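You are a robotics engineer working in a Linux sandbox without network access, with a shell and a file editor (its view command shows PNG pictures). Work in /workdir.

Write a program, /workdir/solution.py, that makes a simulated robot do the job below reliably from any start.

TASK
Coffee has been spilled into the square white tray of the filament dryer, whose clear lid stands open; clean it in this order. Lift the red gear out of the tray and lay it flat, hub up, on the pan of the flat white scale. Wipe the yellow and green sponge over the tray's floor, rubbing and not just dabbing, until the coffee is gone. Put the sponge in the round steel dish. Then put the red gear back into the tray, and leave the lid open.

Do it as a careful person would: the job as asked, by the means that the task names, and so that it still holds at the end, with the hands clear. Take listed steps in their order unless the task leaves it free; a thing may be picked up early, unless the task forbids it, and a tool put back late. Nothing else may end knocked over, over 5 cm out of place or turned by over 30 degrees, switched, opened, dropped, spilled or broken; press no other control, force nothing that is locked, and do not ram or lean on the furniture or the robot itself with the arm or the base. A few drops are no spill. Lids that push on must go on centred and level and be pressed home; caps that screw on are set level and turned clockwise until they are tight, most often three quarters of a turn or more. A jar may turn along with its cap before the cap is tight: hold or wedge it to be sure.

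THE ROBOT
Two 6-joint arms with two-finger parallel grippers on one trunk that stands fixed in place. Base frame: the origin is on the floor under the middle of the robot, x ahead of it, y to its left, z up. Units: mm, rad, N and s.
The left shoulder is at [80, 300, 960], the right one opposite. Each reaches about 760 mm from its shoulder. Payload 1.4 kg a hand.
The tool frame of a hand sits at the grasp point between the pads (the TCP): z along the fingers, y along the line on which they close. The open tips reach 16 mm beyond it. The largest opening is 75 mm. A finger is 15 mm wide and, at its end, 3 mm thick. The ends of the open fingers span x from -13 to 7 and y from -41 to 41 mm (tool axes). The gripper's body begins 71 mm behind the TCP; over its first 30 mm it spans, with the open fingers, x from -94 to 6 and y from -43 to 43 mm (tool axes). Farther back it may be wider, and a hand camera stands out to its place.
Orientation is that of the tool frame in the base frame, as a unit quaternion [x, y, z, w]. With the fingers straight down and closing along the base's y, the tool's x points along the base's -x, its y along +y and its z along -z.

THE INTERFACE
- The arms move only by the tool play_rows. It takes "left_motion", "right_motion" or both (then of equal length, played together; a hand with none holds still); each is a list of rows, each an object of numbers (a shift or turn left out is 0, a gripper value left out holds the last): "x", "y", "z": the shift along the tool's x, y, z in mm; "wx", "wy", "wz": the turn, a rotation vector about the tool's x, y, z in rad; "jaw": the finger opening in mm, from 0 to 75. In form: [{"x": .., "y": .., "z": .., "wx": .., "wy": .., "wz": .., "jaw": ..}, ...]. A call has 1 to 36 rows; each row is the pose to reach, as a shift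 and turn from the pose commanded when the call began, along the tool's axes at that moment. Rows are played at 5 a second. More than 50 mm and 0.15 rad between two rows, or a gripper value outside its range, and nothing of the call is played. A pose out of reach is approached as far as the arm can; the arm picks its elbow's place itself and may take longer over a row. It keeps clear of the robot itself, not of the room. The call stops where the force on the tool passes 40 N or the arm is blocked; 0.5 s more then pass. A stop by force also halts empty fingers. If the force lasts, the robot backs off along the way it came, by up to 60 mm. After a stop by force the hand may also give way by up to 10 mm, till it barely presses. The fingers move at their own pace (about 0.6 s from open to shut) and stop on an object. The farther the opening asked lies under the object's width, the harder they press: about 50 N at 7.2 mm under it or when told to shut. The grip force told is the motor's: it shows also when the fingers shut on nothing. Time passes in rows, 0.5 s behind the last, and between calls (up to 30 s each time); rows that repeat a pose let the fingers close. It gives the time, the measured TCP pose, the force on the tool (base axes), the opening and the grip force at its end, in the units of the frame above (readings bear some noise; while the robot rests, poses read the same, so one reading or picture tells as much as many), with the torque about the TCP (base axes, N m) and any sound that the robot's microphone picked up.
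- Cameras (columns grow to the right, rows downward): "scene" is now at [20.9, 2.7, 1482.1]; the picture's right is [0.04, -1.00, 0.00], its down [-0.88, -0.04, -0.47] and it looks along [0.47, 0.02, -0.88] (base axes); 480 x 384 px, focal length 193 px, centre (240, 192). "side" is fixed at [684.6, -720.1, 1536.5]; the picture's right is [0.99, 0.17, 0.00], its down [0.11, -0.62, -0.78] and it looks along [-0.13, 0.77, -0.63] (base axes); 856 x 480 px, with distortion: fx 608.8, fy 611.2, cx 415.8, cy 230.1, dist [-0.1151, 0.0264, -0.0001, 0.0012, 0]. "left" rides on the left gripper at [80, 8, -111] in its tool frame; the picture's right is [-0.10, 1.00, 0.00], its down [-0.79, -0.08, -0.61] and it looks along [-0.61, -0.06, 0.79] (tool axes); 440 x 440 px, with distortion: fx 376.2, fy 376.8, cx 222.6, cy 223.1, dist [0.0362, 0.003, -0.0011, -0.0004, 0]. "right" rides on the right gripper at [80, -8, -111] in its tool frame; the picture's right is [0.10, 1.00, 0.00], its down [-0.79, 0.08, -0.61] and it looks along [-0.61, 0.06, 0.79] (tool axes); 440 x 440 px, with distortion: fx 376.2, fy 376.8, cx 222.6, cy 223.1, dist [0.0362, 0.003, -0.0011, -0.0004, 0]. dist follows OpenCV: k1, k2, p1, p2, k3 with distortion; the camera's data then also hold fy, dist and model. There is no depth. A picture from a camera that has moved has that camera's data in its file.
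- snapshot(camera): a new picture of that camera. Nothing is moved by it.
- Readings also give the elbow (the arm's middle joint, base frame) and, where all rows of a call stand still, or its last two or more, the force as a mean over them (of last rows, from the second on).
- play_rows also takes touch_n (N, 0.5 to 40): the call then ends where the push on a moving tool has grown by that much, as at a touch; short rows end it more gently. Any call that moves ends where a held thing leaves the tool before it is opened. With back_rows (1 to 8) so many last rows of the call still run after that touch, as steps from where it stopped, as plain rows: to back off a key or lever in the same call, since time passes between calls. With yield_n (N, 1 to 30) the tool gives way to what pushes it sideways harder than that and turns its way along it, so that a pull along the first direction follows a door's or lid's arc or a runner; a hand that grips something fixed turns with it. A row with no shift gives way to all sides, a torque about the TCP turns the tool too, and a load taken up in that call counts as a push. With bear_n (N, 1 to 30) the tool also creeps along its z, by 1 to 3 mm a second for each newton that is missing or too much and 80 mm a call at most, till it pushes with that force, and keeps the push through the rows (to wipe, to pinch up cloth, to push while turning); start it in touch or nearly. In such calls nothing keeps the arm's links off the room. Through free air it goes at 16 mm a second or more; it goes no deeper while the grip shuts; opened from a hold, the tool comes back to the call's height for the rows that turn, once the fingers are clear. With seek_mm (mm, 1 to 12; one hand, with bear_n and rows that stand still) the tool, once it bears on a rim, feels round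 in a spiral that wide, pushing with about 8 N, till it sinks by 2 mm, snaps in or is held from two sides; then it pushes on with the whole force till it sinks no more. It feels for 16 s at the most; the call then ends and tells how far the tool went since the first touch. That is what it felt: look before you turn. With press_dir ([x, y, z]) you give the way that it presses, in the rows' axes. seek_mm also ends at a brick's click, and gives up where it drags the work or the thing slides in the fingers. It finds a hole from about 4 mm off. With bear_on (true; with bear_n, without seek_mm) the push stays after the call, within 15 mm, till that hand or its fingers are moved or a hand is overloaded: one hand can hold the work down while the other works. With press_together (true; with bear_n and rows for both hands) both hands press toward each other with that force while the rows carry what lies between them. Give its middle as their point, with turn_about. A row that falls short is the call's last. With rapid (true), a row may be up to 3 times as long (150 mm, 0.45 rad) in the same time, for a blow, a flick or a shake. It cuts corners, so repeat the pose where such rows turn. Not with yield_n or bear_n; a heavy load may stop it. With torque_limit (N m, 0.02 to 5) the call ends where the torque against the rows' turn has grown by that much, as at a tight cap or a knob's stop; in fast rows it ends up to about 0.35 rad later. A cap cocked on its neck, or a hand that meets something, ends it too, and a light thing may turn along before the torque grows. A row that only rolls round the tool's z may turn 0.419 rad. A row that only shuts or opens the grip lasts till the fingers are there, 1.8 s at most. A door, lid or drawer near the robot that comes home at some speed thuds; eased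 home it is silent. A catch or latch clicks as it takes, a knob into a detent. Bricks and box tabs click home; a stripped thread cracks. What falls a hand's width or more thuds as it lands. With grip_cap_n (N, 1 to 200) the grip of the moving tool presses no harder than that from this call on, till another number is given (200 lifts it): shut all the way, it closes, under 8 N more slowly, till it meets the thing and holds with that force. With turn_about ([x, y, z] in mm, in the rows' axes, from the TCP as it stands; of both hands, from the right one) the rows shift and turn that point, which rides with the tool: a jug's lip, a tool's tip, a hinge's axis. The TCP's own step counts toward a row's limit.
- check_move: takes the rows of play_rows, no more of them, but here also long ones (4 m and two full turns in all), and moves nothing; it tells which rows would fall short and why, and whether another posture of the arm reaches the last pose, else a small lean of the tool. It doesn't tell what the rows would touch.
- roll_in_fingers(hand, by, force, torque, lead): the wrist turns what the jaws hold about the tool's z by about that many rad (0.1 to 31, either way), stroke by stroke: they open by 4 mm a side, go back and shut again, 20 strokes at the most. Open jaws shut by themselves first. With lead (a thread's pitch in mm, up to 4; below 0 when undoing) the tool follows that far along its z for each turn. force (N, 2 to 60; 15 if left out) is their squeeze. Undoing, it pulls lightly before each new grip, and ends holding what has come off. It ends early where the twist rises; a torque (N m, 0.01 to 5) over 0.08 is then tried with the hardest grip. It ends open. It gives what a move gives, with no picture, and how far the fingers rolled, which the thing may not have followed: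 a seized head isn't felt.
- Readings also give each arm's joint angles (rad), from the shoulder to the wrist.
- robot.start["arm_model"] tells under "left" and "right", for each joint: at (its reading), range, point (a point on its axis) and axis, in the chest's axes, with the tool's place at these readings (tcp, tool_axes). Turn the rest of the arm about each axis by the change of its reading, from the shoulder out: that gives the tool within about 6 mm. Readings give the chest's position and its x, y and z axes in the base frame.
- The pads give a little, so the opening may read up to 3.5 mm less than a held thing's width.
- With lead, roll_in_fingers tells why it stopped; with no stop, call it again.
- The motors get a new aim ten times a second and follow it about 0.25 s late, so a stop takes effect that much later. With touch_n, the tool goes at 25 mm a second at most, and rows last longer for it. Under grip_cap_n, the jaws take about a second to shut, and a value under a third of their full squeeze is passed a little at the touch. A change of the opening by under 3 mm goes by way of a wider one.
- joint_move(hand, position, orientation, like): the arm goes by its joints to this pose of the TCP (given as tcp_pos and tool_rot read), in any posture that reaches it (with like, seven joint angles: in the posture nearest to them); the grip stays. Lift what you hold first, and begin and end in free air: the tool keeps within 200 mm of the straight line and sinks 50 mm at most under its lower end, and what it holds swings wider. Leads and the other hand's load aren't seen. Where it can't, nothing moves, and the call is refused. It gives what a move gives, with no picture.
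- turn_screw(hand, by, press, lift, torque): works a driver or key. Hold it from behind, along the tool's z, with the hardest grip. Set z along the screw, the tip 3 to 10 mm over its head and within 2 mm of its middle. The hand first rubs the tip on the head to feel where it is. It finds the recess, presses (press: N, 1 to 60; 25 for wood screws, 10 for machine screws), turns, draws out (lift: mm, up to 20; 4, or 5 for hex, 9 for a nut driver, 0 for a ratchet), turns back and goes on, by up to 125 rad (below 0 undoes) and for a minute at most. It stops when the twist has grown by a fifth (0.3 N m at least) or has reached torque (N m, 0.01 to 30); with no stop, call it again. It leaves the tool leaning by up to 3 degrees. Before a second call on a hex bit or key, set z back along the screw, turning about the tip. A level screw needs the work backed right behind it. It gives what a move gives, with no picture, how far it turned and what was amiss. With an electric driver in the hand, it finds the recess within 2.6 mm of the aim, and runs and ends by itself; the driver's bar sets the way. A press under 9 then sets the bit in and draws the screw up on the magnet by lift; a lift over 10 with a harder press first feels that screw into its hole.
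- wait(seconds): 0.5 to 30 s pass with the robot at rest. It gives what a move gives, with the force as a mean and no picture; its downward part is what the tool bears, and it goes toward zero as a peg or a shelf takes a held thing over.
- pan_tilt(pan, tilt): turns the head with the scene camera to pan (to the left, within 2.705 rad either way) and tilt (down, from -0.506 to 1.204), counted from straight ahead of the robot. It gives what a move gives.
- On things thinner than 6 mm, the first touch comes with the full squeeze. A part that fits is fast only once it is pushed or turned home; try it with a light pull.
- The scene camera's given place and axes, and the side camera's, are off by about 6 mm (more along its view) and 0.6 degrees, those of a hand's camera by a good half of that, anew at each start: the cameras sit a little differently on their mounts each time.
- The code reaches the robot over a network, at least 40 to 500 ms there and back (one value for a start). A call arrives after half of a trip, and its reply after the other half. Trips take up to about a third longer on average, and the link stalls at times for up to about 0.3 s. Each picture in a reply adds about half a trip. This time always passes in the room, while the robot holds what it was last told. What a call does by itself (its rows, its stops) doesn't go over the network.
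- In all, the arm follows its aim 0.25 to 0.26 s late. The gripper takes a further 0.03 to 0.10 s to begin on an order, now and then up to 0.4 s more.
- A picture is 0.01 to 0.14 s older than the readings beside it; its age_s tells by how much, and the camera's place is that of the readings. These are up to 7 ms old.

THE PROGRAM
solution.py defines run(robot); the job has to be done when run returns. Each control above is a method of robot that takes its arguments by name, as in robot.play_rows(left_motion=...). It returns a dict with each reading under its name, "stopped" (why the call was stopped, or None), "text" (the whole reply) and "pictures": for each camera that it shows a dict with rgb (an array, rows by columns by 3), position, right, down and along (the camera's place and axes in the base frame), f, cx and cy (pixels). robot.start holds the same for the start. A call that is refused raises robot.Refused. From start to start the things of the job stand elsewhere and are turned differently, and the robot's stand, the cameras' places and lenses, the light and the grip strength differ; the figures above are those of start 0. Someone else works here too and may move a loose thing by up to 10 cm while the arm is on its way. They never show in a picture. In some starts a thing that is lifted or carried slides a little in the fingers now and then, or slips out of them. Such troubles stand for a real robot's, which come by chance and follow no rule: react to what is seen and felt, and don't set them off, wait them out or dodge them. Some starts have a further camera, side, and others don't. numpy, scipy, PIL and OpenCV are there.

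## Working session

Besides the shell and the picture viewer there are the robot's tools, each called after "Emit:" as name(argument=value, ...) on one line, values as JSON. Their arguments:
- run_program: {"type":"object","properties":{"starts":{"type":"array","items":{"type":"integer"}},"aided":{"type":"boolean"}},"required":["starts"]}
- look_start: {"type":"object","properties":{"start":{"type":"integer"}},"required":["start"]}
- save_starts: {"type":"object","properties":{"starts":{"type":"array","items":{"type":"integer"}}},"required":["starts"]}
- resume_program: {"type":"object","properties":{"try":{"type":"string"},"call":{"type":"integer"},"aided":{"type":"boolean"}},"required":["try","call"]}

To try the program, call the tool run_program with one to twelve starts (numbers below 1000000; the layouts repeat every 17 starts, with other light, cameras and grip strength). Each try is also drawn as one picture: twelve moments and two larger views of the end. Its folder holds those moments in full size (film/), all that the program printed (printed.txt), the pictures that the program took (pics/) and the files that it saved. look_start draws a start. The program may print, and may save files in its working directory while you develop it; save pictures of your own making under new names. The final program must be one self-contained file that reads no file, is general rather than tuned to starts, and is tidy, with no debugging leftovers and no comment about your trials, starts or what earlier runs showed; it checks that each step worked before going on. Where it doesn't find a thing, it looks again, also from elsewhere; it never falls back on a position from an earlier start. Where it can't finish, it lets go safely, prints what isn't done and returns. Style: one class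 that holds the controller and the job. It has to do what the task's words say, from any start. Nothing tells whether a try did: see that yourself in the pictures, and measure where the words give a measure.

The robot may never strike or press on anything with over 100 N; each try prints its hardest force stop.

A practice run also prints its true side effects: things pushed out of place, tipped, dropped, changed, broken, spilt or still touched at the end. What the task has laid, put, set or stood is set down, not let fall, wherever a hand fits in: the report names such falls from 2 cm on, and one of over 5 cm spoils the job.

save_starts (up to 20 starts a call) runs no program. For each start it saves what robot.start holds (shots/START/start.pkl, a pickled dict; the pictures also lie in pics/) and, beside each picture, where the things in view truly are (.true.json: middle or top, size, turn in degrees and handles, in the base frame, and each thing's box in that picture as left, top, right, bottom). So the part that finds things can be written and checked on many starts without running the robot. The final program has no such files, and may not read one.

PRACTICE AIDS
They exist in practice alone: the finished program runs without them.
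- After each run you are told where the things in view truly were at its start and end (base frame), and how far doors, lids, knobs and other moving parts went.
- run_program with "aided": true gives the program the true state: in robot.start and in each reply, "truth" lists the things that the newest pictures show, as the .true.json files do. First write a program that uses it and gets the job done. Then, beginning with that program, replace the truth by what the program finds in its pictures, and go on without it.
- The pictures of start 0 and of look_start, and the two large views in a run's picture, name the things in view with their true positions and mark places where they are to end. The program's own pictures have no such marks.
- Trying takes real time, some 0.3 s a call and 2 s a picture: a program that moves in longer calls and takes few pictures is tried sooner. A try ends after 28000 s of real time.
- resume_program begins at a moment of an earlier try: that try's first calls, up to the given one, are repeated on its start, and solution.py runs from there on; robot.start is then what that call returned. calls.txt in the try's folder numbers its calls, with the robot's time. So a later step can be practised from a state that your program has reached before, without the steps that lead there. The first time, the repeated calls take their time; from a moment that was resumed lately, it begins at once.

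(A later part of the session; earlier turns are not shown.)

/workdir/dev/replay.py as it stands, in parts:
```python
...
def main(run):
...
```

View /workdir/v/a.png

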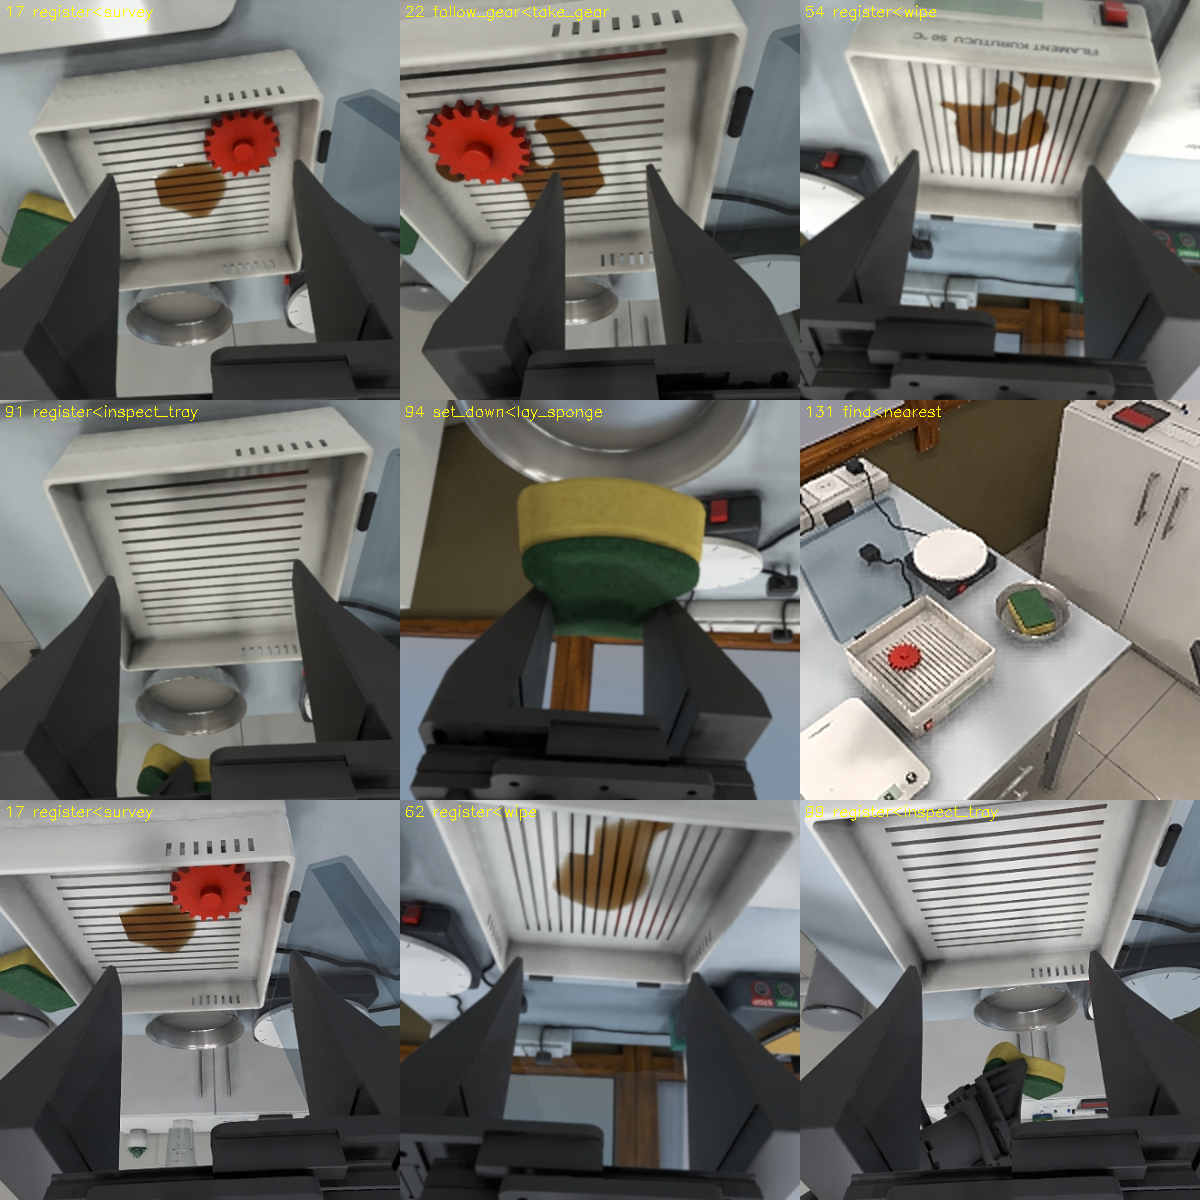

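```bash
cd /workdir; python - <<'E'
import ast,re
s=open('src/main.py').read();t=ast.parse(s)
names=[n.name for n in ast.walk(t) if isinstance(n,ast.FunctionDef)]
names+=[x.id for n in t.body if isinstance(n,ast.Assign) for g in n.targets for x in ast.walk(g) if isinstance(x,ast.Name)]
print('unused',[n for n in names if len(re.findall(r'\b'+n+r'\b',s))<2])
for f in ast.walk(t):
    if isinstance(f,ast.FunctionDef):
        st={x.id for x in ast.walk(f) if isinstance(x,ast.Name) and isinstance(x.ctx,ast.Store)}|{a.arg for a in f.args.args}
        ld={x.id for x in ast.walk(f) if isinstance(x,ast.Name) and isinstance(x.ctx,ast.Load)}
        if st-ld-{'_','self'}: print(f.name,st-ld)
E
grep -n '#\|print(\|open(\|truth\|side"' src/main.py; cp src/main.py solution.py
```

```text
unused ['run', '__init__']
15:# Heights over the room's floor.
21:# Sizes of the things.
26:# The robot. Joints, in rad: swing, lift, the elbow's bend, the wrist's pitch, yaw and roll.
39:# Points on the hand in the tool's axes; a finger's are counted from its pad.
121:    # ---------------------------------------------------------------- motion
301:    # --------------------------------------------------------------- cameras
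386:    # ---------------------------------------------- the bench, from the head
522:    # ------------------------------------------ measuring with a hand camera
731:    # ------------------------------------------------------- handling things
796:    # -------------------------------------------------------------- the gear
890:    # ------------------------------------------------------------ the sponge
1081:    # --------------------------------------------------------------- the job
1124:                print(f"The {hand} hand could not be freed and cleared away.")
1138:                print(f"Stopped: {trouble}. Not done: {'; '.join(list(steps)[number:])}.")
1140:        print("All steps are done.")
```

View /workdir/runs/026_start40007/film.png

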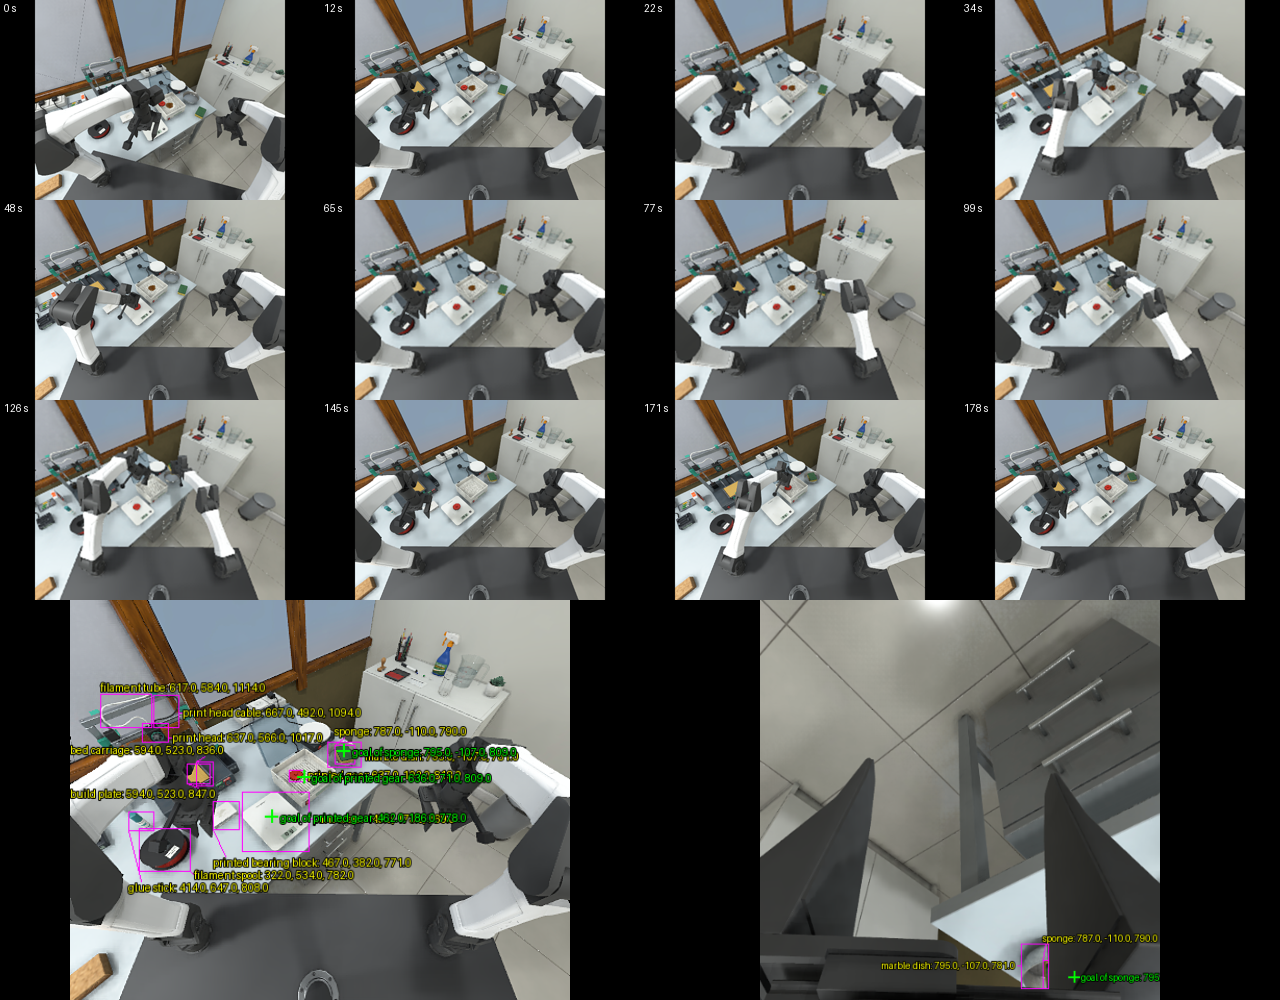

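Emit:
run_program(starts=[40010,40011,40012,40013,40014,40015,40016,40017,40018,40023,40024,40026])

```text
start 40010: the program ran to its end; ended at 205 s after 126 calls; force stops 0; side effects: none; picture: runs/027_start40010/film.png
truly, at the start (base frame, mm): printed gear middle [601.0, 99.0, 818.0], turned -45.0 degrees; parts scale pan top [426.0, 151.0, 778.0], turned -45.0 degrees; sponge middle [537.0, -141.0, 776.0]; marble dish middle [758.0, -161.0, 781.0], turned -159.0 degrees; dryer chamber top [601.0, 35.0, 809.0], turned -45.0 degrees; printed bearing block middle [431.0, 346.0, 771.0], turned -45.0 degrees; parts scale middle [414.0, 138.0, 769.0], turned -45.0 degrees; printer stop key middle [579.0, 353.0, 790.0], slid to -0.0 (shut 0.0, open 2.0); filament spool middle [286.0, 499.0, 782.0], turned -25.0 degrees; build plate middle [559.0, 488.0, 847.0], turned -45.0 degrees; bed carriage middle [559.0, 488.0, 836.0], slid to 0.0 (shut 0.0, open 130.0); parts scale tare button middle [392.0, 38.0, 779.0], slid to -0.0 (shut 0.0, open 2.0); glue stick middle [378.0, 612.0, 808.0], turned -45.0 degrees; filament printer middle [624.0, 522.0, 943.0], turned -45.0 degrees; print head middle [601.0, 531.0, 1017.0], slid to 0.0 (shut -60.0, open 60.0); filament dryer middle [601.0, 35.0, 802.0], turned -45.0 degrees
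truly, at the end (base frame, mm): printed gear middle [602.0, 64.0, 818.0], turned -42.0 degrees; parts scale pan top [426.0, 151.0, 778.0], turned -45.0 degrees; sponge middle [754.0, -150.0, 790.0]; marble dish middle [758.0, -161.0, 781.0], turned -159.0 degrees; dryer chamber top [601.0, 35.0, 809.0], turned -45.0 degrees; printed bearing block middle [431.0, 346.0, 771.0], turned -45.0 degrees; filament spool middle [286.0, 499.0, 782.0], turned -25.0 degrees; parts scale middle [414.0, 138.0, 769.0], turned -45.0 degrees; build plate middle [559.0, 488.0, 847.0], turned -45.0 degrees; bed carriage middle [559.0, 488.0, 836.0], slid to 0.0 (shut 0.0, open 130.0); glue stick middle [378.0, 612.0, 808.0], turned -45.0 degrees; parts scale tare button middle [392.0, 38.0, 779.0], slid to -0.0 (shut 0.0, open 2.0); print head middle [601.0, 531.0, 1017.0], slid to 0.0 (shut -60.0, open 60.0); print head cable middle [632.0, 456.0, 1094.0]; filament tube middle [582.0, 548.0, 1114.0]; filament dryer switch middle [482.0, 15.0, 785.0], turned to -12.0 degrees (shut -12.0, open 12.0)
truly, parts that move: printer stop key slides from 0 (shut) to 2 (open) mm: -0 at the start, -0 to -0 on the way, -0 at the end; bed carriage slides from 0 (shut) to 130 (open) mm: 0 at the start, 0 to 0 on the way, 0 at the end; parts scale tare button slides from 0 (shut) to 2 (open) mm: -0 at the start, -0 to -0 on the way, -0 at the end; print head slides from -60 (shut) to 60 (open) mm: 0 at the start, 0 to 0 on the way, 0 at the end; printer switch turns from -12 (shut) to 12 (open) degrees: -12 at the start, -12 to -12 on the way, -12 at the end; print key slides from 0 (shut) to 2 (open) mm: -0 at the start, -0 to -0 on the way, -0 at the end; filament dryer lid turns from 0 (shut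) to 105 (open) degrees: 105 at the start, 105 to 105 on the way, 105 at the end; turntable switch turns from -12 (shut) to 12 (open) degrees: -12 at the start, -12 to -12 on the way, -12 at the end
All steps are done.

start 40011: the program ran to its end; ended at 183 s after 110 calls; force stops 0; side effects: none; picture: runs/027_start40011/film.png
truly, at the start (base frame, mm): printed gear middle [530.0, 170.0, 818.0], turned -45.0 degrees; parts scale pan top [356.0, 221.0, 778.0], turned -45.0 degrees; sponge middle [508.0, -126.0, 776.0]; marble dish middle [657.0, -56.0, 781.0], turned -39.0 degrees; dryer chamber top [530.0, 106.0, 809.0], turned -45.0 degrees; parts scale middle [343.0, 209.0, 769.0], turned -45.0 degrees; printed bearing block middle [361.0, 417.0, 771.0], turned -45.0 degrees; printer stop key middle [508.0, 424.0, 790.0], slid to -0.0 (shut 0.0, open 2.0); print key middle [484.0, 448.0, 790.0], slid to -0.0 (shut 0.0, open 2.0); parts scale tare button middle [321.0, 109.0, 779.0], slid to -0.0 (shut 0.0, open 2.0); filament dryer switch middle [411.0, 86.0, 785.0], turned to -12.0 degrees (shut -12.0, open 12.0); filament dryer middle [530.0, 106.0, 802.0], turned -45.0 degrees; filament dryer lid middle [632.0, 208.0, 940.0], turned to 105.0 degrees (shut 0.0, open 105.0); build plate middle [488.0, 559.0, 847.0], turned -45.0 degrees; bed carriage middle [488.0, 559.0, 836.0], slid to 0.0 (shut 0.0, open 130.0); filament spool middle [216.0, 569.0, 782.0], turned -25.0 degrees
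truly, at the end (base frame, mm): printed gear middle [531.0, 136.0, 818.0], turned -47.0 degrees; parts scale pan top [356.0, 221.0, 778.0], turned -45.0 degrees; sponge middle [663.0, -51.0, 790.0]; marble dish middle [657.0, -56.0, 781.0], turned -39.0 degrees; dryer chamber top [530.0, 106.0, 809.0], turned -45.0 degrees; printed bearing block middle [361.0, 417.0, 771.0], turned -45.0 degrees; parts scale middle [343.0, 209.0, 769.0], turned -45.0 degrees; parts scale tare button middle [321.0, 109.0, 779.0], slid to -0.0 (shut 0.0, open 2.0); print key middle [484.0, 448.0, 790.0], slid to -0.0 (shut 0.0, open 2.0); printer stop key middle [508.0, 424.0, 790.0], slid to -0.0 (shut 0.0, open 2.0); filament dryer switch middle [411.0, 86.0, 785.0], turned to -12.0 degrees (shut -12.0, open 12.0); filament spool middle [216.0, 569.0, 782.0], turned -25.0 degrees; build plate middle [488.0, 559.0, 847.0], turned -45.0 degrees; bed carriage middle [488.0, 559.0, 836.0], slid to 0.0 (shut 0.0, open 130.0); filament dryer lid middle [632.0, 208.0, 940.0], turned to 105.0 degrees (shut 0.0, open 105.0); filament dryer middle [530.0, 106.0, 802.0], turned -45.0 degrees
truly, parts that move: printer stop key slides from 0 (shut) to 2 (open) mm: -0 at the start, -0 to -0 on the way, -0 at the end; print key slides from 0 (shut) to 2 (open) mm: -0 at the start, -0 to -0 on the way, -0 at the end; parts scale tare button slides from 0 (shut) to 2 (open) mm: -0 at the start, -0 to -0 on the way, -0 at the end; filament dryer switch turns from -12 (shut) to 12 (open) degrees: -12 at the start, -12 to -12 on the way, -12 at the end; filament dryer lid turns from 0 (shut) to 105 (open) degrees: 105 at the start, 105 to 105 on the way, 105 at the end; bed carriage slides from 0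 (shut) to 130 (open) mm: 0 at the start, 0 to 0 on the way, 0 at the end; turntable switch turns from -12 (shut) to 12 (open) degrees: -12 at the start, -12 to -12 on the way, -12 at the end; turntable plate turns from 0 (shut) to 360 (open) degrees: 0 at the start, 0 to 0 on the way, 0 at the end
All steps are done.

start 40012: the program ran to its end; ended at 172 s after 109 calls; force stops 0; side effects: none; picture: runs/027_start40012/film.png
truly, at the start (base frame, mm): printed gear middle [530.0, 170.0, 818.0], turned -45.0 degrees; parts scale pan top [356.0, 221.0, 778.0], turned -45.0 degrees; sponge middle [503.0, -110.0, 776.0]; marble dish middle [720.0, -92.0, 781.0], turned 33.0 degrees; dryer chamber top [530.0, 106.0, 809.0], turned -45.0 degrees; parts scale middle [343.0, 209.0, 769.0], turned -45.0 degrees; printed bearing block middle [361.0, 417.0, 771.0], turned -45.0 degrees; printer stop key middle [508.0, 424.0, 790.0], slid to -0.0 (shut 0.0, open 2.0); print key middle [484.0, 448.0, 790.0], slid to -0.0 (shut 0.0, open 2.0); parts scale tare button middle [321.0, 109.0, 779.0], slid to -0.0 (shut 0.0, open 2.0); filament dryer switch middle [411.0, 86.0, 785.0], turned to -12.0 degrees (shut -12.0, open 12.0); filament dryer middle [530.0, 106.0, 802.0], turned -45.0 degrees; filament dryer lid middle [632.0, 208.0, 940.0], turned to 105.0 degrees (shut 0.0, open 105.0); build plate middle [488.0, 559.0, 847.0], turned -45.0 degrees; bed carriage middle [488.0, 559.0, 836.0], slid to 0.0 (shut 0.0, open 130.0); filament spool middle [216.0, 569.0, 782.0], turned -25.0 degrees
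truly, at the end (base frame, mm): printed gear middle [531.0, 138.0, 818.0], turned -41.0 degrees; parts scale pan top [356.0, 221.0, 778.0], turned -45.0 degrees; sponge middle [720.0, -82.0, 790.0]; marble dish middle [720.0, -92.0, 781.0], turned 33.0 degrees; dryer chamber top [530.0, 106.0, 809.0], turned -45.0 degrees; printed bearing block middle [361.0, 417.0, 771.0], turned -45.0 degrees; parts scale middle [343.0, 209.0, 769.0], turned -45.0 degrees; parts scale tare button middle [321.0, 109.0, 779.0], slid to -0.0 (shut 0.0, open 2.0); print key middle [484.0, 448.0, 790.0], slid to -0.0 (shut 0.0, open 2.0); printer stop key middle [508.0, 424.0, 790.0], slid to -0.0 (shut 0.0, open 2.0); filament dryer switch middle [411.0, 86.0, 785.0], turned to -12.0 degrees (shut -12.0, open 12.0); filament spool middle [216.0, 569.0, 782.0], turned -25.0 degrees; build plate middle [488.0, 559.0, 847.0], turned -45.0 degrees; bed carriage middle [488.0, 559.0, 836.0], slid to 0.0 (shut 0.0, open 130.0); filament dryer lid middle [632.0, 208.0, 940.0], turned to 105.0 degrees (shut 0.0, open 105.0); filament dryer middle [530.0, 106.0, 802.0], turned -45.0 degrees
truly, parts that move: printer stop key slides from 0 (shut) to 2 (open) mm: -0 at the start, -0 to -0 on the way, -0 at the end; print key slides from 0 (shut) to 2 (open) mm: -0 at the start, -0 to -0 on the way, -0 at the end; parts scale tare button slides from 0 (shut) to 2 (open) mm: -0 at the start, -0 to -0 on the way, -0 at the end; filament dryer switch turns from -12 (shut) to 12 (open) degrees: -12 at the start, -12 to -12 on the way, -12 at the end; filament dryer lid turns from 0 (shut) to 105 (open) degrees: 105 at the start, 105 to 105 on the way, 105 at the end; bed carriage slides from 0 (shut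) to 130 (open) mm: 0 at the start, 0 to 0 on the way, 0 at the end; turntable switch turns from -12 (shut) to 12 (open) degrees: -12 at the start, -12 to -12 on the way, -12 at the end; turntable plate turns from 0 (shut) to 360 (open) degrees: 0 at the start, 0 to 0 on the way, 0 at the end
All steps are done.

start 40013: the program ran to its end; ended at 179 s after 109 calls; force stops 0; side effects: none; picture: runs/027_start40013/film.png
truly, at the start (base frame, mm): printed gear middle [566.0, 134.0, 818.0], turned -45.0 degrees; parts scale pan top [391.0, 186.0, 778.0], turned -45.0 degrees; sponge middle [504.0, -121.0, 776.0]; marble dish middle [763.0, -120.0, 781.0], turned -53.0 degrees; dryer chamber top [566.0, 71.0, 809.0], turned -45.0 degrees; parts scale tare button middle [356.0, 74.0, 779.0], slid to -0.0 (shut 0.0, open 2.0); parts scale middle [378.0, 173.0, 769.0], turned -45.0 degrees; filament dryer switch middle [447.0, 51.0, 785.0], turned to -12.0 degrees (shut -12.0, open 12.0); printed bearing block middle [396.0, 382.0, 771.0], turned -45.0 degrees; filament dryer middle [566.0, 71.0, 802.0], turned -45.0 degrees; filament dryer lid middle [667.0, 172.0, 940.0], turned to 105.0 degrees (shut 0.0, open 105.0)
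truly, at the end (base frame, mm): printed gear middle [564.0, 92.0, 818.0], turned -44.0 degrees; parts scale pan top [391.0, 186.0, 778.0], turned -45.0 degrees; sponge middle [771.0, -116.0, 790.0]; marble dish middle [763.0, -120.0, 781.0], turned -53.0 degrees; dryer chamber top [566.0, 71.0, 809.0], turned -45.0 degrees; printed bearing block middle [396.0, 382.0, 771.0], turned -45.0 degrees; parts scale middle [378.0, 173.0, 769.0], turned -45.0 degrees; filament spool middle [251.0, 534.0, 782.0], turned -25.0 degrees; parts scale tare button middle [356.0, 74.0, 779.0], slid to -0.0 (shut 0.0, open 2.0); build plate middle [523.0, 523.0, 847.0], turned -45.0 degrees; bed carriage middle [523.0, 523.0, 836.0], slid to 0.0 (shut 0.0, open 130.0); glue stick middle [343.0, 647.0, 808.0], turned -45.0 degrees; print head middle [566.0, 566.0, 1017.0], slid to 0.0 (shut -60.0, open 60.0); print head cable middle [597.0, 492.0, 1094.0]; filament tube middle [546.0, 584.0, 1114.0]; filament dryer lid middle [667.0, 172.0, 940.0], turned to 105.0 degrees (shut 0.0, open 105.0)
truly, parts that move: parts scale tare button slides from 0 (shut) to 2 (open) mm: -0 at the start, -0 to -0 on the way, -0 at the end; filament dryer switch turns from -12 (shut) to 12 (open) degrees: -12 at the start, -12 to -12 on the way, -12 at the end; filament dryer lid turns from 0 (shut) to 105 (open) degrees: 105 at the start, 105 to 105 on the way, 105 at the end; print key slides from 0 (shut) to 2 (open) mm: -0 at the start, -0 to -0 on the way, -0 at the end; bed carriage slides from 0 (shut) to 130 (open) mm: 0 at the start, 0 to 0 on the way, 0 at the end; print head slides from -60 (shut) to 60 (open) mm: 0 at the start, 0 to 0 on the way, 0 at the end; printer stop key slides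 from 0 (shut) to 2 (open) mm: -0 at the start, -0 to -0 on the way, -0 at the end; turntable switch turns from -12 (shut) to 12 (open) degrees: -12 at the start, -12 to -12 on the way, -12 at the end
All steps are done.

start 40014: the program ran to its end; ended at 203 s after 110 calls; force stops 0; side effects: none; picture: runs/027_start40014/film.png
truly, at the start (base frame, mm): printed gear middle [530.0, 99.0, 818.0], turned -45.0 degrees; parts scale pan top [356.0, 151.0, 778.0], turned -45.0 degrees; sponge middle [477.0, -178.0, 776.0]; marble dish middle [678.0, -128.0, 781.0], turned 24.0 degrees; dryer chamber top [530.0, 35.0, 809.0], turned -45.0 degrees; printed bearing block middle [361.0, 346.0, 771.0], turned -45.0 degrees; printer stop key middle [508.0, 353.0, 790.0], slid to -0.0 (shut 0.0, open 2.0); parts scale middle [343.0, 138.0, 769.0], turned -45.0 degrees; build plate middle [488.0, 488.0, 847.0], turned -45.0 degrees; bed carriage middle [488.0, 488.0, 836.0], slid to 0.0 (shut 0.0, open 130.0); filament printer middle [553.0, 522.0, 943.0], turned -45.0 degrees; filament spool middle [216.0, 499.0, 782.0], turned -25.0 degrees; filament dryer lid middle [632.0, 137.0, 940.0], turned to 105.0 degrees (shut 0.0, open 105.0); parts scale tare button middle [321.0, 38.0, 779.0], slid to -0.0 (shut 0.0, open 2.0); print head middle [531.0, 531.0, 1017.0], slid to 0.0 (shut -60.0, open 60.0); print head cable middle [561.0, 456.0, 1094.0]
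truly, at the end (base frame, mm): printed gear middle [535.0, 68.0, 818.0], turned -50.0 degrees; parts scale pan top [356.0, 151.0, 778.0], turned -45.0 degrees; sponge middle [676.0, -119.0, 790.0]; marble dish middle [678.0, -128.0, 781.0], turned 24.0 degrees; dryer chamber top [530.0, 35.0, 809.0], turned -45.0 degrees; printed bearing block middle [361.0, 346.0, 771.0], turned -45.0 degrees; filament spool middle [216.0, 499.0, 782.0], turned -25.0 degrees; parts scale middle [343.0, 138.0, 769.0], turned -45.0 degrees; build plate middle [488.0, 488.0, 847.0], turned -45.0 degrees; bed carriage middle [488.0, 488.0, 836.0], slid to 0.0 (shut 0.0, open 130.0); print head middle [531.0, 531.0, 1017.0], slid to 0.0 (shut -60.0, open 60.0); print head cable middle [561.0, 456.0, 1094.0]; glue stick middle [308.0, 612.0, 808.0], turned -45.0 degrees; parts scale tare button middle [321.0, 38.0, 779.0], slid to -0.0 (shut 0.0, open 2.0); filament tube middle [511.0, 548.0, 1114.0]; printer gantry middle [540.0, 572.0, 1027.0], slid to 0.0 (shut 0.0, open 135.0)
truly, parts that move: printer stop key slides from 0 (shut) to 2 (open) mm: -0 at the start, -0 to -0 on the way, -0 at the end; bed carriage slides from 0 (shut) to 130 (open) mm: 0 at the start, 0 to 0 on the way, 0 at the end; filament dryer lid turns from 0 (shut) to 105 (open) degrees: 105 at the start, 105 to 105 on the way, 105 at the end; parts scale tare button slides from 0 (shut) to 2 (open) mm: -0 at the start, -0 to -0 on the way, -0 at the end; print head slides from -60 (shut) to 60 (open) mm: 0 at the start, 0 to 0 on the way, 0 at the end; print key slides from 0 (shut) to 2 (open) mm: -0 at the start, -0 to -0 on the way, -0 at the end; turntable switch turns from -12 (shut) to 12 (open) degrees: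 -12 at the start, -12 to -12 on the way, -12 at the end; printer gantry slides from 0 (shut) to 135 (open) mm: 0 at the start, 0 to 0 on the way, 0 at the end
All steps are done.

start 40015: the program ran to its end; ended at 173 s after 109 calls; force stops 0; side effects: none; picture: runs/027_start40015/film.png
truly, at the start (base frame, mm): printed gear middle [530.0, 99.0, 818.0], turned -45.0 degrees; parts scale pan top [356.0, 151.0, 778.0], turned -45.0 degrees; sponge middle [503.0, -197.0, 776.0]; marble dish middle [688.0, -168.0, 781.0], turned -138.0 degrees; dryer chamber top [530.0, 35.0, 809.0], turned -45.0 degrees; printed bearing block middle [361.0, 346.0, 771.0], turned -45.0 degrees; printer stop key middle [508.0, 353.0, 790.0], slid to -0.0 (shut 0.0, open 2.0); parts scale middle [343.0, 138.0, 769.0], turned -45.0 degrees; build plate middle [488.0, 488.0, 847.0], turned -45.0 degrees; bed carriage middle [488.0, 488.0, 836.0], slid to 0.0 (shut 0.0, open 130.0); filament dryer lid middle [632.0, 137.0, 940.0], turned to 105.0 degrees (shut 0.0, open 105.0); filament spool middle [216.0, 499.0, 782.0], turned -25.0 degrees; parts scale tare button middle [321.0, 38.0, 779.0], slid to -0.0 (shut 0.0, open 2.0); filament printer middle [553.0, 522.0, 943.0], turned -45.0 degrees; print head middle [531.0, 531.0, 1017.0], slid to 0.0 (shut -60.0, open 60.0); print head cable middle [561.0, 456.0, 1094.0]
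truly, at the end (base frame, mm): printed gear middle [532.0, 67.0, 818.0], turned -41.0 degrees; parts scale pan top [356.0, 151.0, 778.0], turned -45.0 degrees; sponge middle [690.0, -167.0, 790.0]; marble dish middle [688.0, -168.0, 781.0], turned -137.0 degrees; dryer chamber top [530.0, 35.0, 809.0], turned -45.0 degrees; printed bearing block middle [361.0, 346.0, 771.0], turned -45.0 degrees; filament spool middle [216.0, 499.0, 782.0], turned -25.0 degrees; parts scale middle [343.0, 138.0, 769.0], turned -45.0 degrees; build plate middle [488.0, 488.0, 847.0], turned -45.0 degrees; bed carriage middle [488.0, 488.0, 836.0], slid to 0.0 (shut 0.0, open 130.0); print head middle [531.0, 531.0, 1017.0], slid to 0.0 (shut -60.0, open 60.0); print head cable middle [561.0, 456.0, 1094.0]; glue stick middle [308.0, 612.0, 808.0], turned -45.0 degrees; parts scale tare button middle [321.0, 38.0, 779.0], slid to -0.0 (shut 0.0, open 2.0); filament tube middle [511.0, 548.0, 1114.0]; printer gantry middle [540.0, 572.0, 1027.0], slid to 0.0 (shut 0.0, open 135.0)
truly, parts that move: printer stop key slides from 0 (shut) to 2 (open) mm: -0 at the start, -0 to -0 on the way, -0 at the end; bed carriage slides from 0 (shut) to 130 (open) mm: 0 at the start, 0 to 0 on the way, 0 at the end; filament dryer lid turns from 0 (shut) to 105 (open) degrees: 105 at the start, 105 to 105 on the way, 105 at the end; parts scale tare button slides from 0 (shut) to 2 (open) mm: -0 at the start, -0 to -0 on the way, -0 at the end; print head slides from -60 (shut) to 60 (open) mm: 0 at the start, 0 to 0 on the way, 0 at the end; printer gantry slides from 0 (shut) to 135 (open) mm: 0 at the start, 0 to 0 on the way, 0 at the end; printer switch turns from -12 (shut) to 12 (open)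 degrees: -12 at the start, -12 to -12 on the way, -12 at the end; print key slides from 0 (shut) to 2 (open) mm: -0 at the start, -0 to -0 on the way, -0 at the end
All steps are done.

start 40016: the program ran to its end; ended at 191 s after 112 calls; force stops 0; side effects: none; picture: runs/027_start40016/film.png
truly, at the start (base frame, mm): printed gear middle [566.0, 134.0, 818.0], turned -45.0 degrees; parts scale pan top [391.0, 186.0, 778.0], turned -45.0 degrees; sponge middle [537.0, -133.0, 776.0]; marble dish middle [696.0, -71.0, 781.0], turned -139.0 degrees; dryer chamber top [566.0, 71.0, 809.0], turned -45.0 degrees; parts scale tare button middle [356.0, 74.0, 779.0], slid to -0.0 (shut 0.0, open 2.0); parts scale middle [378.0, 173.0, 769.0], turned -45.0 degrees; filament dryer switch middle [447.0, 51.0, 785.0], turned to -12.0 degrees (shut -12.0, open 12.0); printed bearing block middle [396.0, 382.0, 771.0], turned -45.0 degrees; filament dryer middle [566.0, 71.0, 802.0], turned -45.0 degrees; filament dryer lid middle [667.0, 172.0, 940.0], turned to 105.0 degrees (shut 0.0, open 105.0)
truly, at the end (base frame, mm): printed gear middle [567.0, 101.0, 818.0], turned -46.0 degrees; parts scale pan top [391.0, 186.0, 778.0], turned -45.0 degrees; sponge middle [696.0, -66.0, 790.0]; marble dish middle [696.0, -71.0, 781.0], turned -139.0 degrees; dryer chamber top [566.0, 71.0, 809.0], turned -45.0 degrees; printed bearing block middle [396.0, 382.0, 771.0], turned -45.0 degrees; parts scale middle [378.0, 173.0, 769.0], turned -45.0 degrees; filament spool middle [251.0, 534.0, 782.0], turned -25.0 degrees; printer switch middle [387.0, 542.0, 786.0], turned to -12.0 degrees (shut -12.0, open 12.0); parts scale tare button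 middle [356.0, 74.0, 779.0], slid to -0.0 (shut 0.0, open 2.0); build plate middle [523.0, 523.0, 847.0], turned -45.0 degrees; bed carriage middle [523.0, 523.0, 836.0], slid to 0.0 (shut 0.0, open 130.0); glue stick middle [343.0, 647.0, 808.0], turned -45.0 degrees; print head cable middle [597.0, 492.0, 1094.0]; print head middle [566.0, 566.0, 1017.0], slid to 0.0 (shut -60.0, open 60.0); filament tube middle [546.0, 584.0, 1114.0]
truly, parts that move: parts scale tare button slides from 0 (shut) to 2 (open) mm: -0 at the start, -0 to -0 on the way, -0 at the end; filament dryer switch turns from -12 (shut) to 12 (open) degrees: -12 at the start, -12 to -12 on the way, -12 at the end; filament dryer lid turns from 0 (shut) to 105 (open) degrees: 105 at the start, 105 to 105 on the way, 105 at the end; printer switch turns from -12 (shut) to 12 (open) degrees: -12 at the start, -12 to -12 on the way, -12 at the end; printer stop key slides from 0 (shut) to 2 (open) mm: -0 at the start, -0 to -0 on the way, -0 at the end; bed carriage slides from 0 (shut) to 130 (open) mm: 0 at the start, 0 to 0 on the way, 0 at the end; print head slides from -60 (shut) to 60 (open) mm: 0 at the start, 0 to 0 on the way, 0 at the end; turntable switch turns from -12 (shut) to 12 (open) degrees: -12 at the start, -12 to -12 on the way, -12 at the end
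All steps are done.

start 40017: the program ran to its end; ended at 173 s after 113 calls; force stops 0; side effects: none; picture: runs/027_start40017/film.png
truly, at the start (base frame, mm): printed gear middle [601.0, 99.0, 818.0], turned -45.0 degrees; parts scale pan top [426.0, 151.0, 778.0], turned -45.0 degrees; sponge middle [531.0, -153.0, 776.0]; marble dish middle [700.0, -225.0, 781.0], turned 123.0 degrees; dryer chamber top [601.0, 35.0, 809.0], turned -45.0 degrees; printed bearing block middle [431.0, 346.0, 771.0], turned -45.0 degrees; print key middle [554.0, 378.0, 790.0], slid to -0.0 (shut 0.0, open 2.0); parts scale middle [414.0, 138.0, 769.0], turned -45.0 degrees; printer stop key middle [579.0, 353.0, 790.0], slid to -0.0 (shut 0.0, open 2.0); printer switch middle [422.0, 507.0, 786.0], turned to -12.0 degrees (shut -12.0, open 12.0); build plate middle [559.0, 488.0, 847.0], turned -45.0 degrees; filament spool middle [286.0, 499.0, 782.0], turned -25.0 degrees; bed carriage middle [559.0, 488.0, 836.0], slid to 0.0 (shut 0.0, open 130.0); parts scale tare button middle [392.0, 38.0, 779.0], slid to -0.0 (shut 0.0, open 2.0); glue stick middle [378.0, 612.0, 808.0], turned -45.0 degrees; filament printer middle [624.0, 522.0, 943.0], turned -45.0 degrees
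truly, at the end (base frame, mm): printed gear middle [601.0, 65.0, 818.0], turned -41.0 degrees; parts scale pan top [426.0, 151.0, 778.0], turned -45.0 degrees; sponge middle [705.0, -232.0, 790.0]; marble dish middle [700.0, -225.0, 781.0], turned 123.0 degrees; dryer chamber top [601.0, 35.0, 809.0], turned -45.0 degrees; printed bearing block middle [431.0, 346.0, 771.0], turned -45.0 degrees; filament spool middle [286.0, 499.0, 782.0], turned -25.0 degrees; parts scale middle [414.0, 138.0, 769.0], turned -45.0 degrees; printer switch middle [422.0, 507.0, 786.0], turned to -12.0 degrees (shut -12.0, open 12.0); build plate middle [559.0, 488.0, 847.0], turned -45.0 degrees; bed carriage middle [559.0, 488.0, 836.0], slid to 0.0 (shut 0.0, open 130.0); glue stick middle [378.0, 612.0, 808.0], turned -45.0 degrees; parts scale tare button middle [392.0, 38.0, 779.0], slid to -0.0 (shut 0.0, open 2.0); print head middle [601.0, 531.0, 1017.0], slid to 0.0 (shut -60.0, open 60.0); print head cable middle [632.0, 456.0, 1094.0]; filament tube middle [582.0, 548.0, 1114.0]
truly, parts that move: print key slides from 0 (shut) to 2 (open) mm: -0 at the start, -0 to -0 on the way, -0 at the end; printer stop key slides from 0 (shut) to 2 (open) mm: -0 at the start, -0 to -0 on the way, -0 at the end; printer switch turns from -12 (shut) to 12 (open) degrees: -12 at the start, -12 to -12 on the way, -12 at the end; bed carriage slides from 0 (shut) to 130 (open) mm: 0 at the start, 0 to 0 on the way, 0 at the end; parts scale tare button slides from 0 (shut) to 2 (open) mm: -0 at the start, -0 to -0 on the way, -0 at the end; print head slides from -60 (shut) to 60 (open) mm: 0 at the start, 0 to 0 on the way, 0 at the end; filament dryer lid turns from 0 (shut) to 105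 (open) degrees: 105 at the start, 105 to 105 on the way, 105 at the end; turntable switch turns from -12 (shut) to 12 (open) degrees: -12 at the start, -12 to -12 on the way, -12 at the end
All steps are done.

start 40018: the program ran to its end; ended at 221 s after 114 calls; force stops 0; side effects: none; picture: runs/027_start40018/film.png
truly, at the start (base frame, mm): printed gear middle [566.0, 134.0, 818.0], turned -45.0 degrees; parts scale pan top [391.0, 186.0, 778.0], turned -45.0 degrees; sponge middle [573.0, -151.0, 776.0]; marble dish middle [770.0, -131.0, 781.0], turned 38.0 degrees; dryer chamber top [566.0, 71.0, 809.0], turned -45.0 degrees; parts scale tare button middle [356.0, 74.0, 779.0], slid to -0.0 (shut 0.0, open 2.0); parts scale middle [378.0, 173.0, 769.0], turned -45.0 degrees; filament dryer switch middle [447.0, 51.0, 785.0], turned to -12.0 degrees (shut -12.0, open 12.0); printed bearing block middle [396.0, 382.0, 771.0], turned -45.0 degrees; filament dryer middle [566.0, 71.0, 802.0], turned -45.0 degrees; filament dryer lid middle [667.0, 172.0, 940.0], turned to 105.0 degrees (shut 0.0, open 105.0)
truly, at the end (base frame, mm): printed gear middle [567.0, 96.0, 818.0], turned -40.0 degrees; parts scale pan top [391.0, 186.0, 778.0], turned -45.0 degrees; sponge middle [765.0, -136.0, 790.0]; marble dish middle [770.0, -131.0, 781.0], turned 38.0 degrees; dryer chamber top [566.0, 71.0, 809.0], turned -45.0 degrees; printed bearing block middle [396.0, 382.0, 771.0], turned -45.0 degrees; parts scale middle [378.0, 173.0, 769.0], turned -45.0 degrees; filament spool middle [251.0, 534.0, 782.0], turned -25.0 degrees; parts scale tare button middle [356.0, 74.0, 779.0], slid to -0.0 (shut 0.0, open 2.0); build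 plate middle [523.0, 523.0, 847.0], turned -45.0 degrees; bed carriage middle [523.0, 523.0, 836.0], slid to 0.0 (shut 0.0, open 130.0); glue stick middle [343.0, 647.0, 808.0], turned -45.0 degrees; print head cable middle [597.0, 492.0, 1094.0]; print head middle [566.0, 566.0, 1017.0], slid to 0.0 (shut -60.0, open 60.0); filament tube middle [546.0, 584.0, 1114.0]; filament dryer lid middle [667.0, 172.0, 940.0], turned to 105.0 degrees (shut 0.0, open 105.0)
truly, parts that move: parts scale tare button slides from 0 (shut) to 2 (open) mm: -0 at the start, -0 to -0 on the way, -0 at the end; filament dryer switch turns from -12 (shut) to 12 (open) degrees: -12 at the start, -12 to -12 on the way, -12 at the end; filament dryer lid turns from 0 (shut) to 105 (open) degrees: 105 at the start, 105 to 105 on the way, 105 at the end; print key slides from 0 (shut) to 2 (open) mm: -0 at the start, -0 to -0 on the way, -0 at the end; bed carriage slides from 0 (shut) to 130 (open) mm: 0 at the start, 0 to 0 on the way, 0 at the end; print head slides from -60 (shut) to 60 (open) mm: 0 at the start, 0 to 0 on the way, 0 at the end; printer stop key slides from 0 (shut) to 2 (open) mm: -0 at the start, -0 to -0 on the way, -0 at the end; turntable switch turns from -12 (shut) to 12 (open) degrees: -12 at the start, -12 to -12 on the way, -12 at the end
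All steps are done.

start 40023: the program ran to its end; ended at 195 s after 121 calls; force stops 0; side effects: none; picture: runs/027_start40023/film.png
truly, at the start (base frame, mm): printed gear middle [601.0, 99.0, 818.0], turned -45.0 degrees; parts scale pan top [426.0, 151.0, 778.0], turned -45.0 degrees; sponge middle [571.0, -183.0, 776.0]; marble dish middle [786.0, -133.0, 781.0], turned 134.0 degrees; dryer chamber top [601.0, 35.0, 809.0], turned -45.0 degrees; printed bearing block middle [431.0, 346.0, 771.0], turned -45.0 degrees; parts scale middle [414.0, 138.0, 769.0], turned -45.0 degrees; print key middle [554.0, 378.0, 790.0], slid to -0.0 (shut 0.0, open 2.0); printer stop key middle [579.0, 353.0, 790.0], slid to -0.0 (shut 0.0, open 2.0); build plate middle [559.0, 488.0, 847.0], turned -45.0 degrees; filament spool middle [286.0, 499.0, 782.0], turned -25.0 degrees; bed carriage middle [559.0, 488.0, 836.0], slid to 0.0 (shut 0.0, open 130.0); parts scale tare button middle [392.0, 38.0, 779.0], slid to -0.0 (shut 0.0, open 2.0); glue stick middle [378.0, 612.0, 808.0], turned -45.0 degrees; filament printer middle [624.0, 522.0, 943.0], turned -45.0 degrees; print head middle [601.0, 531.0, 1017.0], slid to 0.0 (shut -60.0, open 60.0)
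truly, at the end (base frame, mm): printed gear middle [609.0, 66.0, 818.0], turned -45.0 degrees; parts scale pan top [426.0, 151.0, 778.0], turned -45.0 degrees; sponge middle [787.0, -139.0, 790.0]; marble dish middle [786.0, -133.0, 781.0], turned 134.0 degrees; dryer chamber top [601.0, 35.0, 809.0], turned -45.0 degrees; printed bearing block middle [431.0, 346.0, 771.0], turned -45.0 degrees; filament spool middle [286.0, 499.0, 782.0], turned -25.0 degrees; parts scale middle [414.0, 138.0, 769.0], turned -45.0 degrees; build plate middle [559.0, 488.0, 847.0], turned -45.0 degrees; bed carriage middle [559.0, 488.0, 836.0], slid to 0.0 (shut 0.0, open 130.0); glue stick middle [378.0, 612.0, 808.0], turned -45.0 degrees; parts scale tare button middle [392.0, 38.0, 779.0], slid to -0.0 (shut 0.0, open 2.0); print head middle [601.0, 531.0, 1017.0], slid to 0.0 (shut -60.0, open 60.0); print head cable middle [632.0, 456.0, 1094.0]; filament dryer switch middle [482.0, 15.0, 785.0], turned to -12.0 degrees (shut -12.0, open 12.0); filament tube middle [582.0, 548.0, 1114.0]
truly, parts that move: print key slides from 0 (shut) to 2 (open) mm: -0 at the start, -0 to -0 on the way, -0 at the end; printer stop key slides from 0 (shut) to 2 (open) mm: -0 at the start, -0 to -0 on the way, -0 at the end; bed carriage slides from 0 (shut) to 130 (open) mm: 0 at the start, 0 to 0 on the way, 0 at the end; parts scale tare button slides from 0 (shut) to 2 (open) mm: -0 at the start, -0 to -0 on the way, -0 at the end; print head slides from -60 (shut) to 60 (open) mm: 0 at the start, 0 to 0 on the way, 0 at the end; printer switch turns from -12 (shut) to 12 (open) degrees: -12 at the start, -12 to -12 on the way, -12 at the end; filament dryer lid turns from 0 (shut)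 to 105 (open) degrees: 105 at the start, 105 to 105 on the way, 105 at the end; turntable switch turns from -12 (shut) to 12 (open) degrees: -12 at the start, -12 to -12 on the way, -12 at the end
All steps are done.

start 40024: the program ran to its end; ended at 173 s after 110 calls; force stops 0; side effects: none; picture: runs/027_start40024/film.png
truly, at the start (base frame, mm): printed gear middle [636.0, 134.0, 818.0], turned -45.0 degrees; parts scale pan top [462.0, 186.0, 778.0], turned -45.0 degrees; sponge middle [646.0, -194.0, 776.0]; marble dish middle [795.0, -107.0, 781.0], turned 125.0 degrees; dryer chamber top [636.0, 71.0, 809.0], turned -45.0 degrees; printed bearing block middle [467.0, 382.0, 771.0], turned -45.0 degrees; parts scale middle [449.0, 173.0, 769.0], turned -45.0 degrees; print key middle [590.0, 413.0, 790.0], slid to -0.0 (shut 0.0, open 2.0); parts scale tare button middle [427.0, 74.0, 779.0], slid to -0.0 (shut 0.0, open 2.0); printer stop key middle [614.0, 388.0, 790.0], slid to -0.0 (shut 0.0, open 2.0); filament spool middle [322.0, 534.0, 782.0], turned -25.0 degrees; printer switch middle [457.0, 542.0, 786.0], turned to -12.0 degrees (shut -12.0, open 12.0); filament dryer switch middle [517.0, 51.0, 785.0], turned to -12.0 degrees (shut -12.0, open 12.0); build plate middle [594.0, 523.0, 847.0], turned -45.0 degrees; bed carriage middle [594.0, 523.0, 836.0], slid to 0.0 (shut 0.0, open 130.0); filament dryer middle [636.0, 71.0, 802.0], turned -45.0 degrees
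truly, at the end (base frame, mm): printed gear middle [638.0, 102.0, 818.0], turned -43.0 degrees; parts scale pan top [462.0, 186.0, 778.0], turned -45.0 degrees; sponge middle [788.0, -104.0, 790.0]; marble dish middle [795.0, -107.0, 781.0], turned 125.0 degrees; dryer chamber top [636.0, 71.0, 809.0], turned -45.0 degrees; printed bearing block middle [467.0, 382.0, 771.0], turned -45.0 degrees; filament spool middle [322.0, 534.0, 782.0], turned -25.0 degrees; parts scale middle [449.0, 173.0, 769.0], turned -45.0 degrees; printer switch middle [457.0, 542.0, 786.0], turned to -12.0 degrees (shut -12.0, open 12.0); parts scale tare button middle [427.0, 74.0, 779.0], slid to -0.0 (shut 0.0, open 2.0); print key middle [590.0, 413.0, 790.0], slid to -0.0 (shut 0.0, open 2.0); printer stop key middle [614.0, 388.0, 790.0], slid to -0.0 (shut 0.0, open 2.0); glue stick middle [414.0, 647.0, 808.0], turned -45.0 degrees; build plate middle [594.0, 523.0, 847.0], turned -45.0 degrees; bed carriage middle [594.0, 523.0, 836.0], slid to 0.0 (shut 0.0, open 130.0); filament dryer switch middle [517.0, 51.0, 785.0], turned to -12.0 degrees (shut -12.0, open 12.0)
truly, parts that move: print key slides from 0 (shut) to 2 (open) mm: -0 at the start, -0 to -0 on the way, -0 at the end; parts scale tare button slides from 0 (shut) to 2 (open) mm: -0 at the start, -0 to -0 on the way, -0 at the end; printer stop key slides from 0 (shut) to 2 (open) mm: -0 at the start, -0 to -0 on the way, -0 at the end; printer switch turns from -12 (shut) to 12 (open) degrees: -12 at the start, -12 to -12 on the way, -12 at the end; filament dryer switch turns from -12 (shut) to 12 (open) degrees: -12 at the start, -12 to -12 on the way, -12 at the end; bed carriage slides from 0 (shut) to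 130 (open) mm: 0 at the start, 0 to 0 on the way, 0 at the end; filament dryer lid turns from 0 (shut) to 105 (open) degrees: 105 at the start, 105 to 105 on the way, 105 at the end; turntable switch turns from -12 (shut) to 12 (open) degrees: -12 at the start, -12 to -12 on the way, -12 at the end
All steps are done.

start 40026: the program ran to its end; ended at 175 s after 111 calls; force stops 0; side effects: none; picture: runs/027_start40026/film.png
truly, at the start (base frame, mm): printed gear middle [530.0, 170.0, 818.0], turned -45.0 degrees; parts scale pan top [356.0, 221.0, 778.0], turned -45.0 degrees; sponge middle [458.0, -71.0, 776.0]; marble dish middle [671.0, -104.0, 781.0], turned 135.0 degrees; dryer chamber top [530.0, 106.0, 809.0], turned -45.0 degrees; parts scale tare button middle [321.0, 109.0, 779.0], slid to -0.0 (shut 0.0, open 2.0); parts scale middle [343.0, 209.0, 769.0], turned -45.0 degrees; filament dryer switch middle [411.0, 86.0, 785.0], turned to -12.0 degrees (shut -12.0, open 12.0); filament dryer middle [530.0, 106.0, 802.0], turned -45.0 degrees; printed bearing block middle [361.0, 417.0, 771.0], turned -45.0 degrees; filament dryer lid middle [632.0, 208.0, 940.0], turned to 105.0 degrees (shut 0.0, open 105.0)
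truly, at the end (base frame, mm): printed gear middle [525.0, 130.0, 818.0], turned -43.0 degrees; parts scale pan top [356.0, 221.0, 778.0], turned -45.0 degrees; sponge middle [670.0, -100.0, 790.0]; marble dish middle [671.0, -104.0, 781.0], turned 135.0 degrees; dryer chamber top [530.0, 106.0, 809.0], turned -45.0 degrees; printed bearing block middle [361.0, 417.0, 771.0], turned -45.0 degrees; parts scale middle [343.0, 209.0, 769.0], turned -45.0 degrees; parts scale tare button middle [321.0, 109.0, 779.0], slid to -0.0 (shut 0.0, open 2.0); filament spool middle [216.0, 569.0, 782.0], turned -25.0 degrees; build plate middle [488.0, 559.0, 847.0], turned -45.0 degrees; bed carriage middle [488.0, 559.0, 836.0], slid to 0.0 (shut 0.0, open 130.0); filament dryer lid middle [632.0, 208.0, 940.0], turned to 105.0 degrees (shut 0.0, open 105.0); print head cable middle [561.0, 527.0, 1094.0]; filament dryer middle [530.0, 106.0, 802.0], turned -45.0 degrees; print head middle [531.0, 601.0, 1017.0], slid to 0.0 (shut -60.0, open 60.0); glue stick middle [308.0, 682.0, 808.0], turned -45.0 degrees
truly, parts that move: parts scale tare button slides from 0 (shut) to 2 (open) mm: -0 at the start, -0 to -0 on the way, -0 at the end; filament dryer switch turns from -12 (shut) to 12 (open) degrees: -12 at the start, -12 to -12 on the way, -12 at the end; filament dryer lid turns from 0 (shut) to 105 (open) degrees: 105 at the start, 105 to 105 on the way, 105 at the end; bed carriage slides from 0 (shut) to 130 (open) mm: 0 at the start, 0 to 0 on the way, 0 at the end; print head slides from -60 (shut) to 60 (open) mm: 0 at the start, 0 to 0 on the way, 0 at the end; printer stop key slides from 0 (shut) to 2 (open) mm: -0 at the start, -0 to -0 on the way, -0 at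 the end; turntable switch turns from -12 (shut) to 12 (open) degrees: -12 at the start, -12 to -12 on the way, -12 at the end; turntable plate turns from 0 (shut) to 360 (open) degrees: 0 at the start, 0 to 0 on the way, 0 at the end
All steps are done.
```

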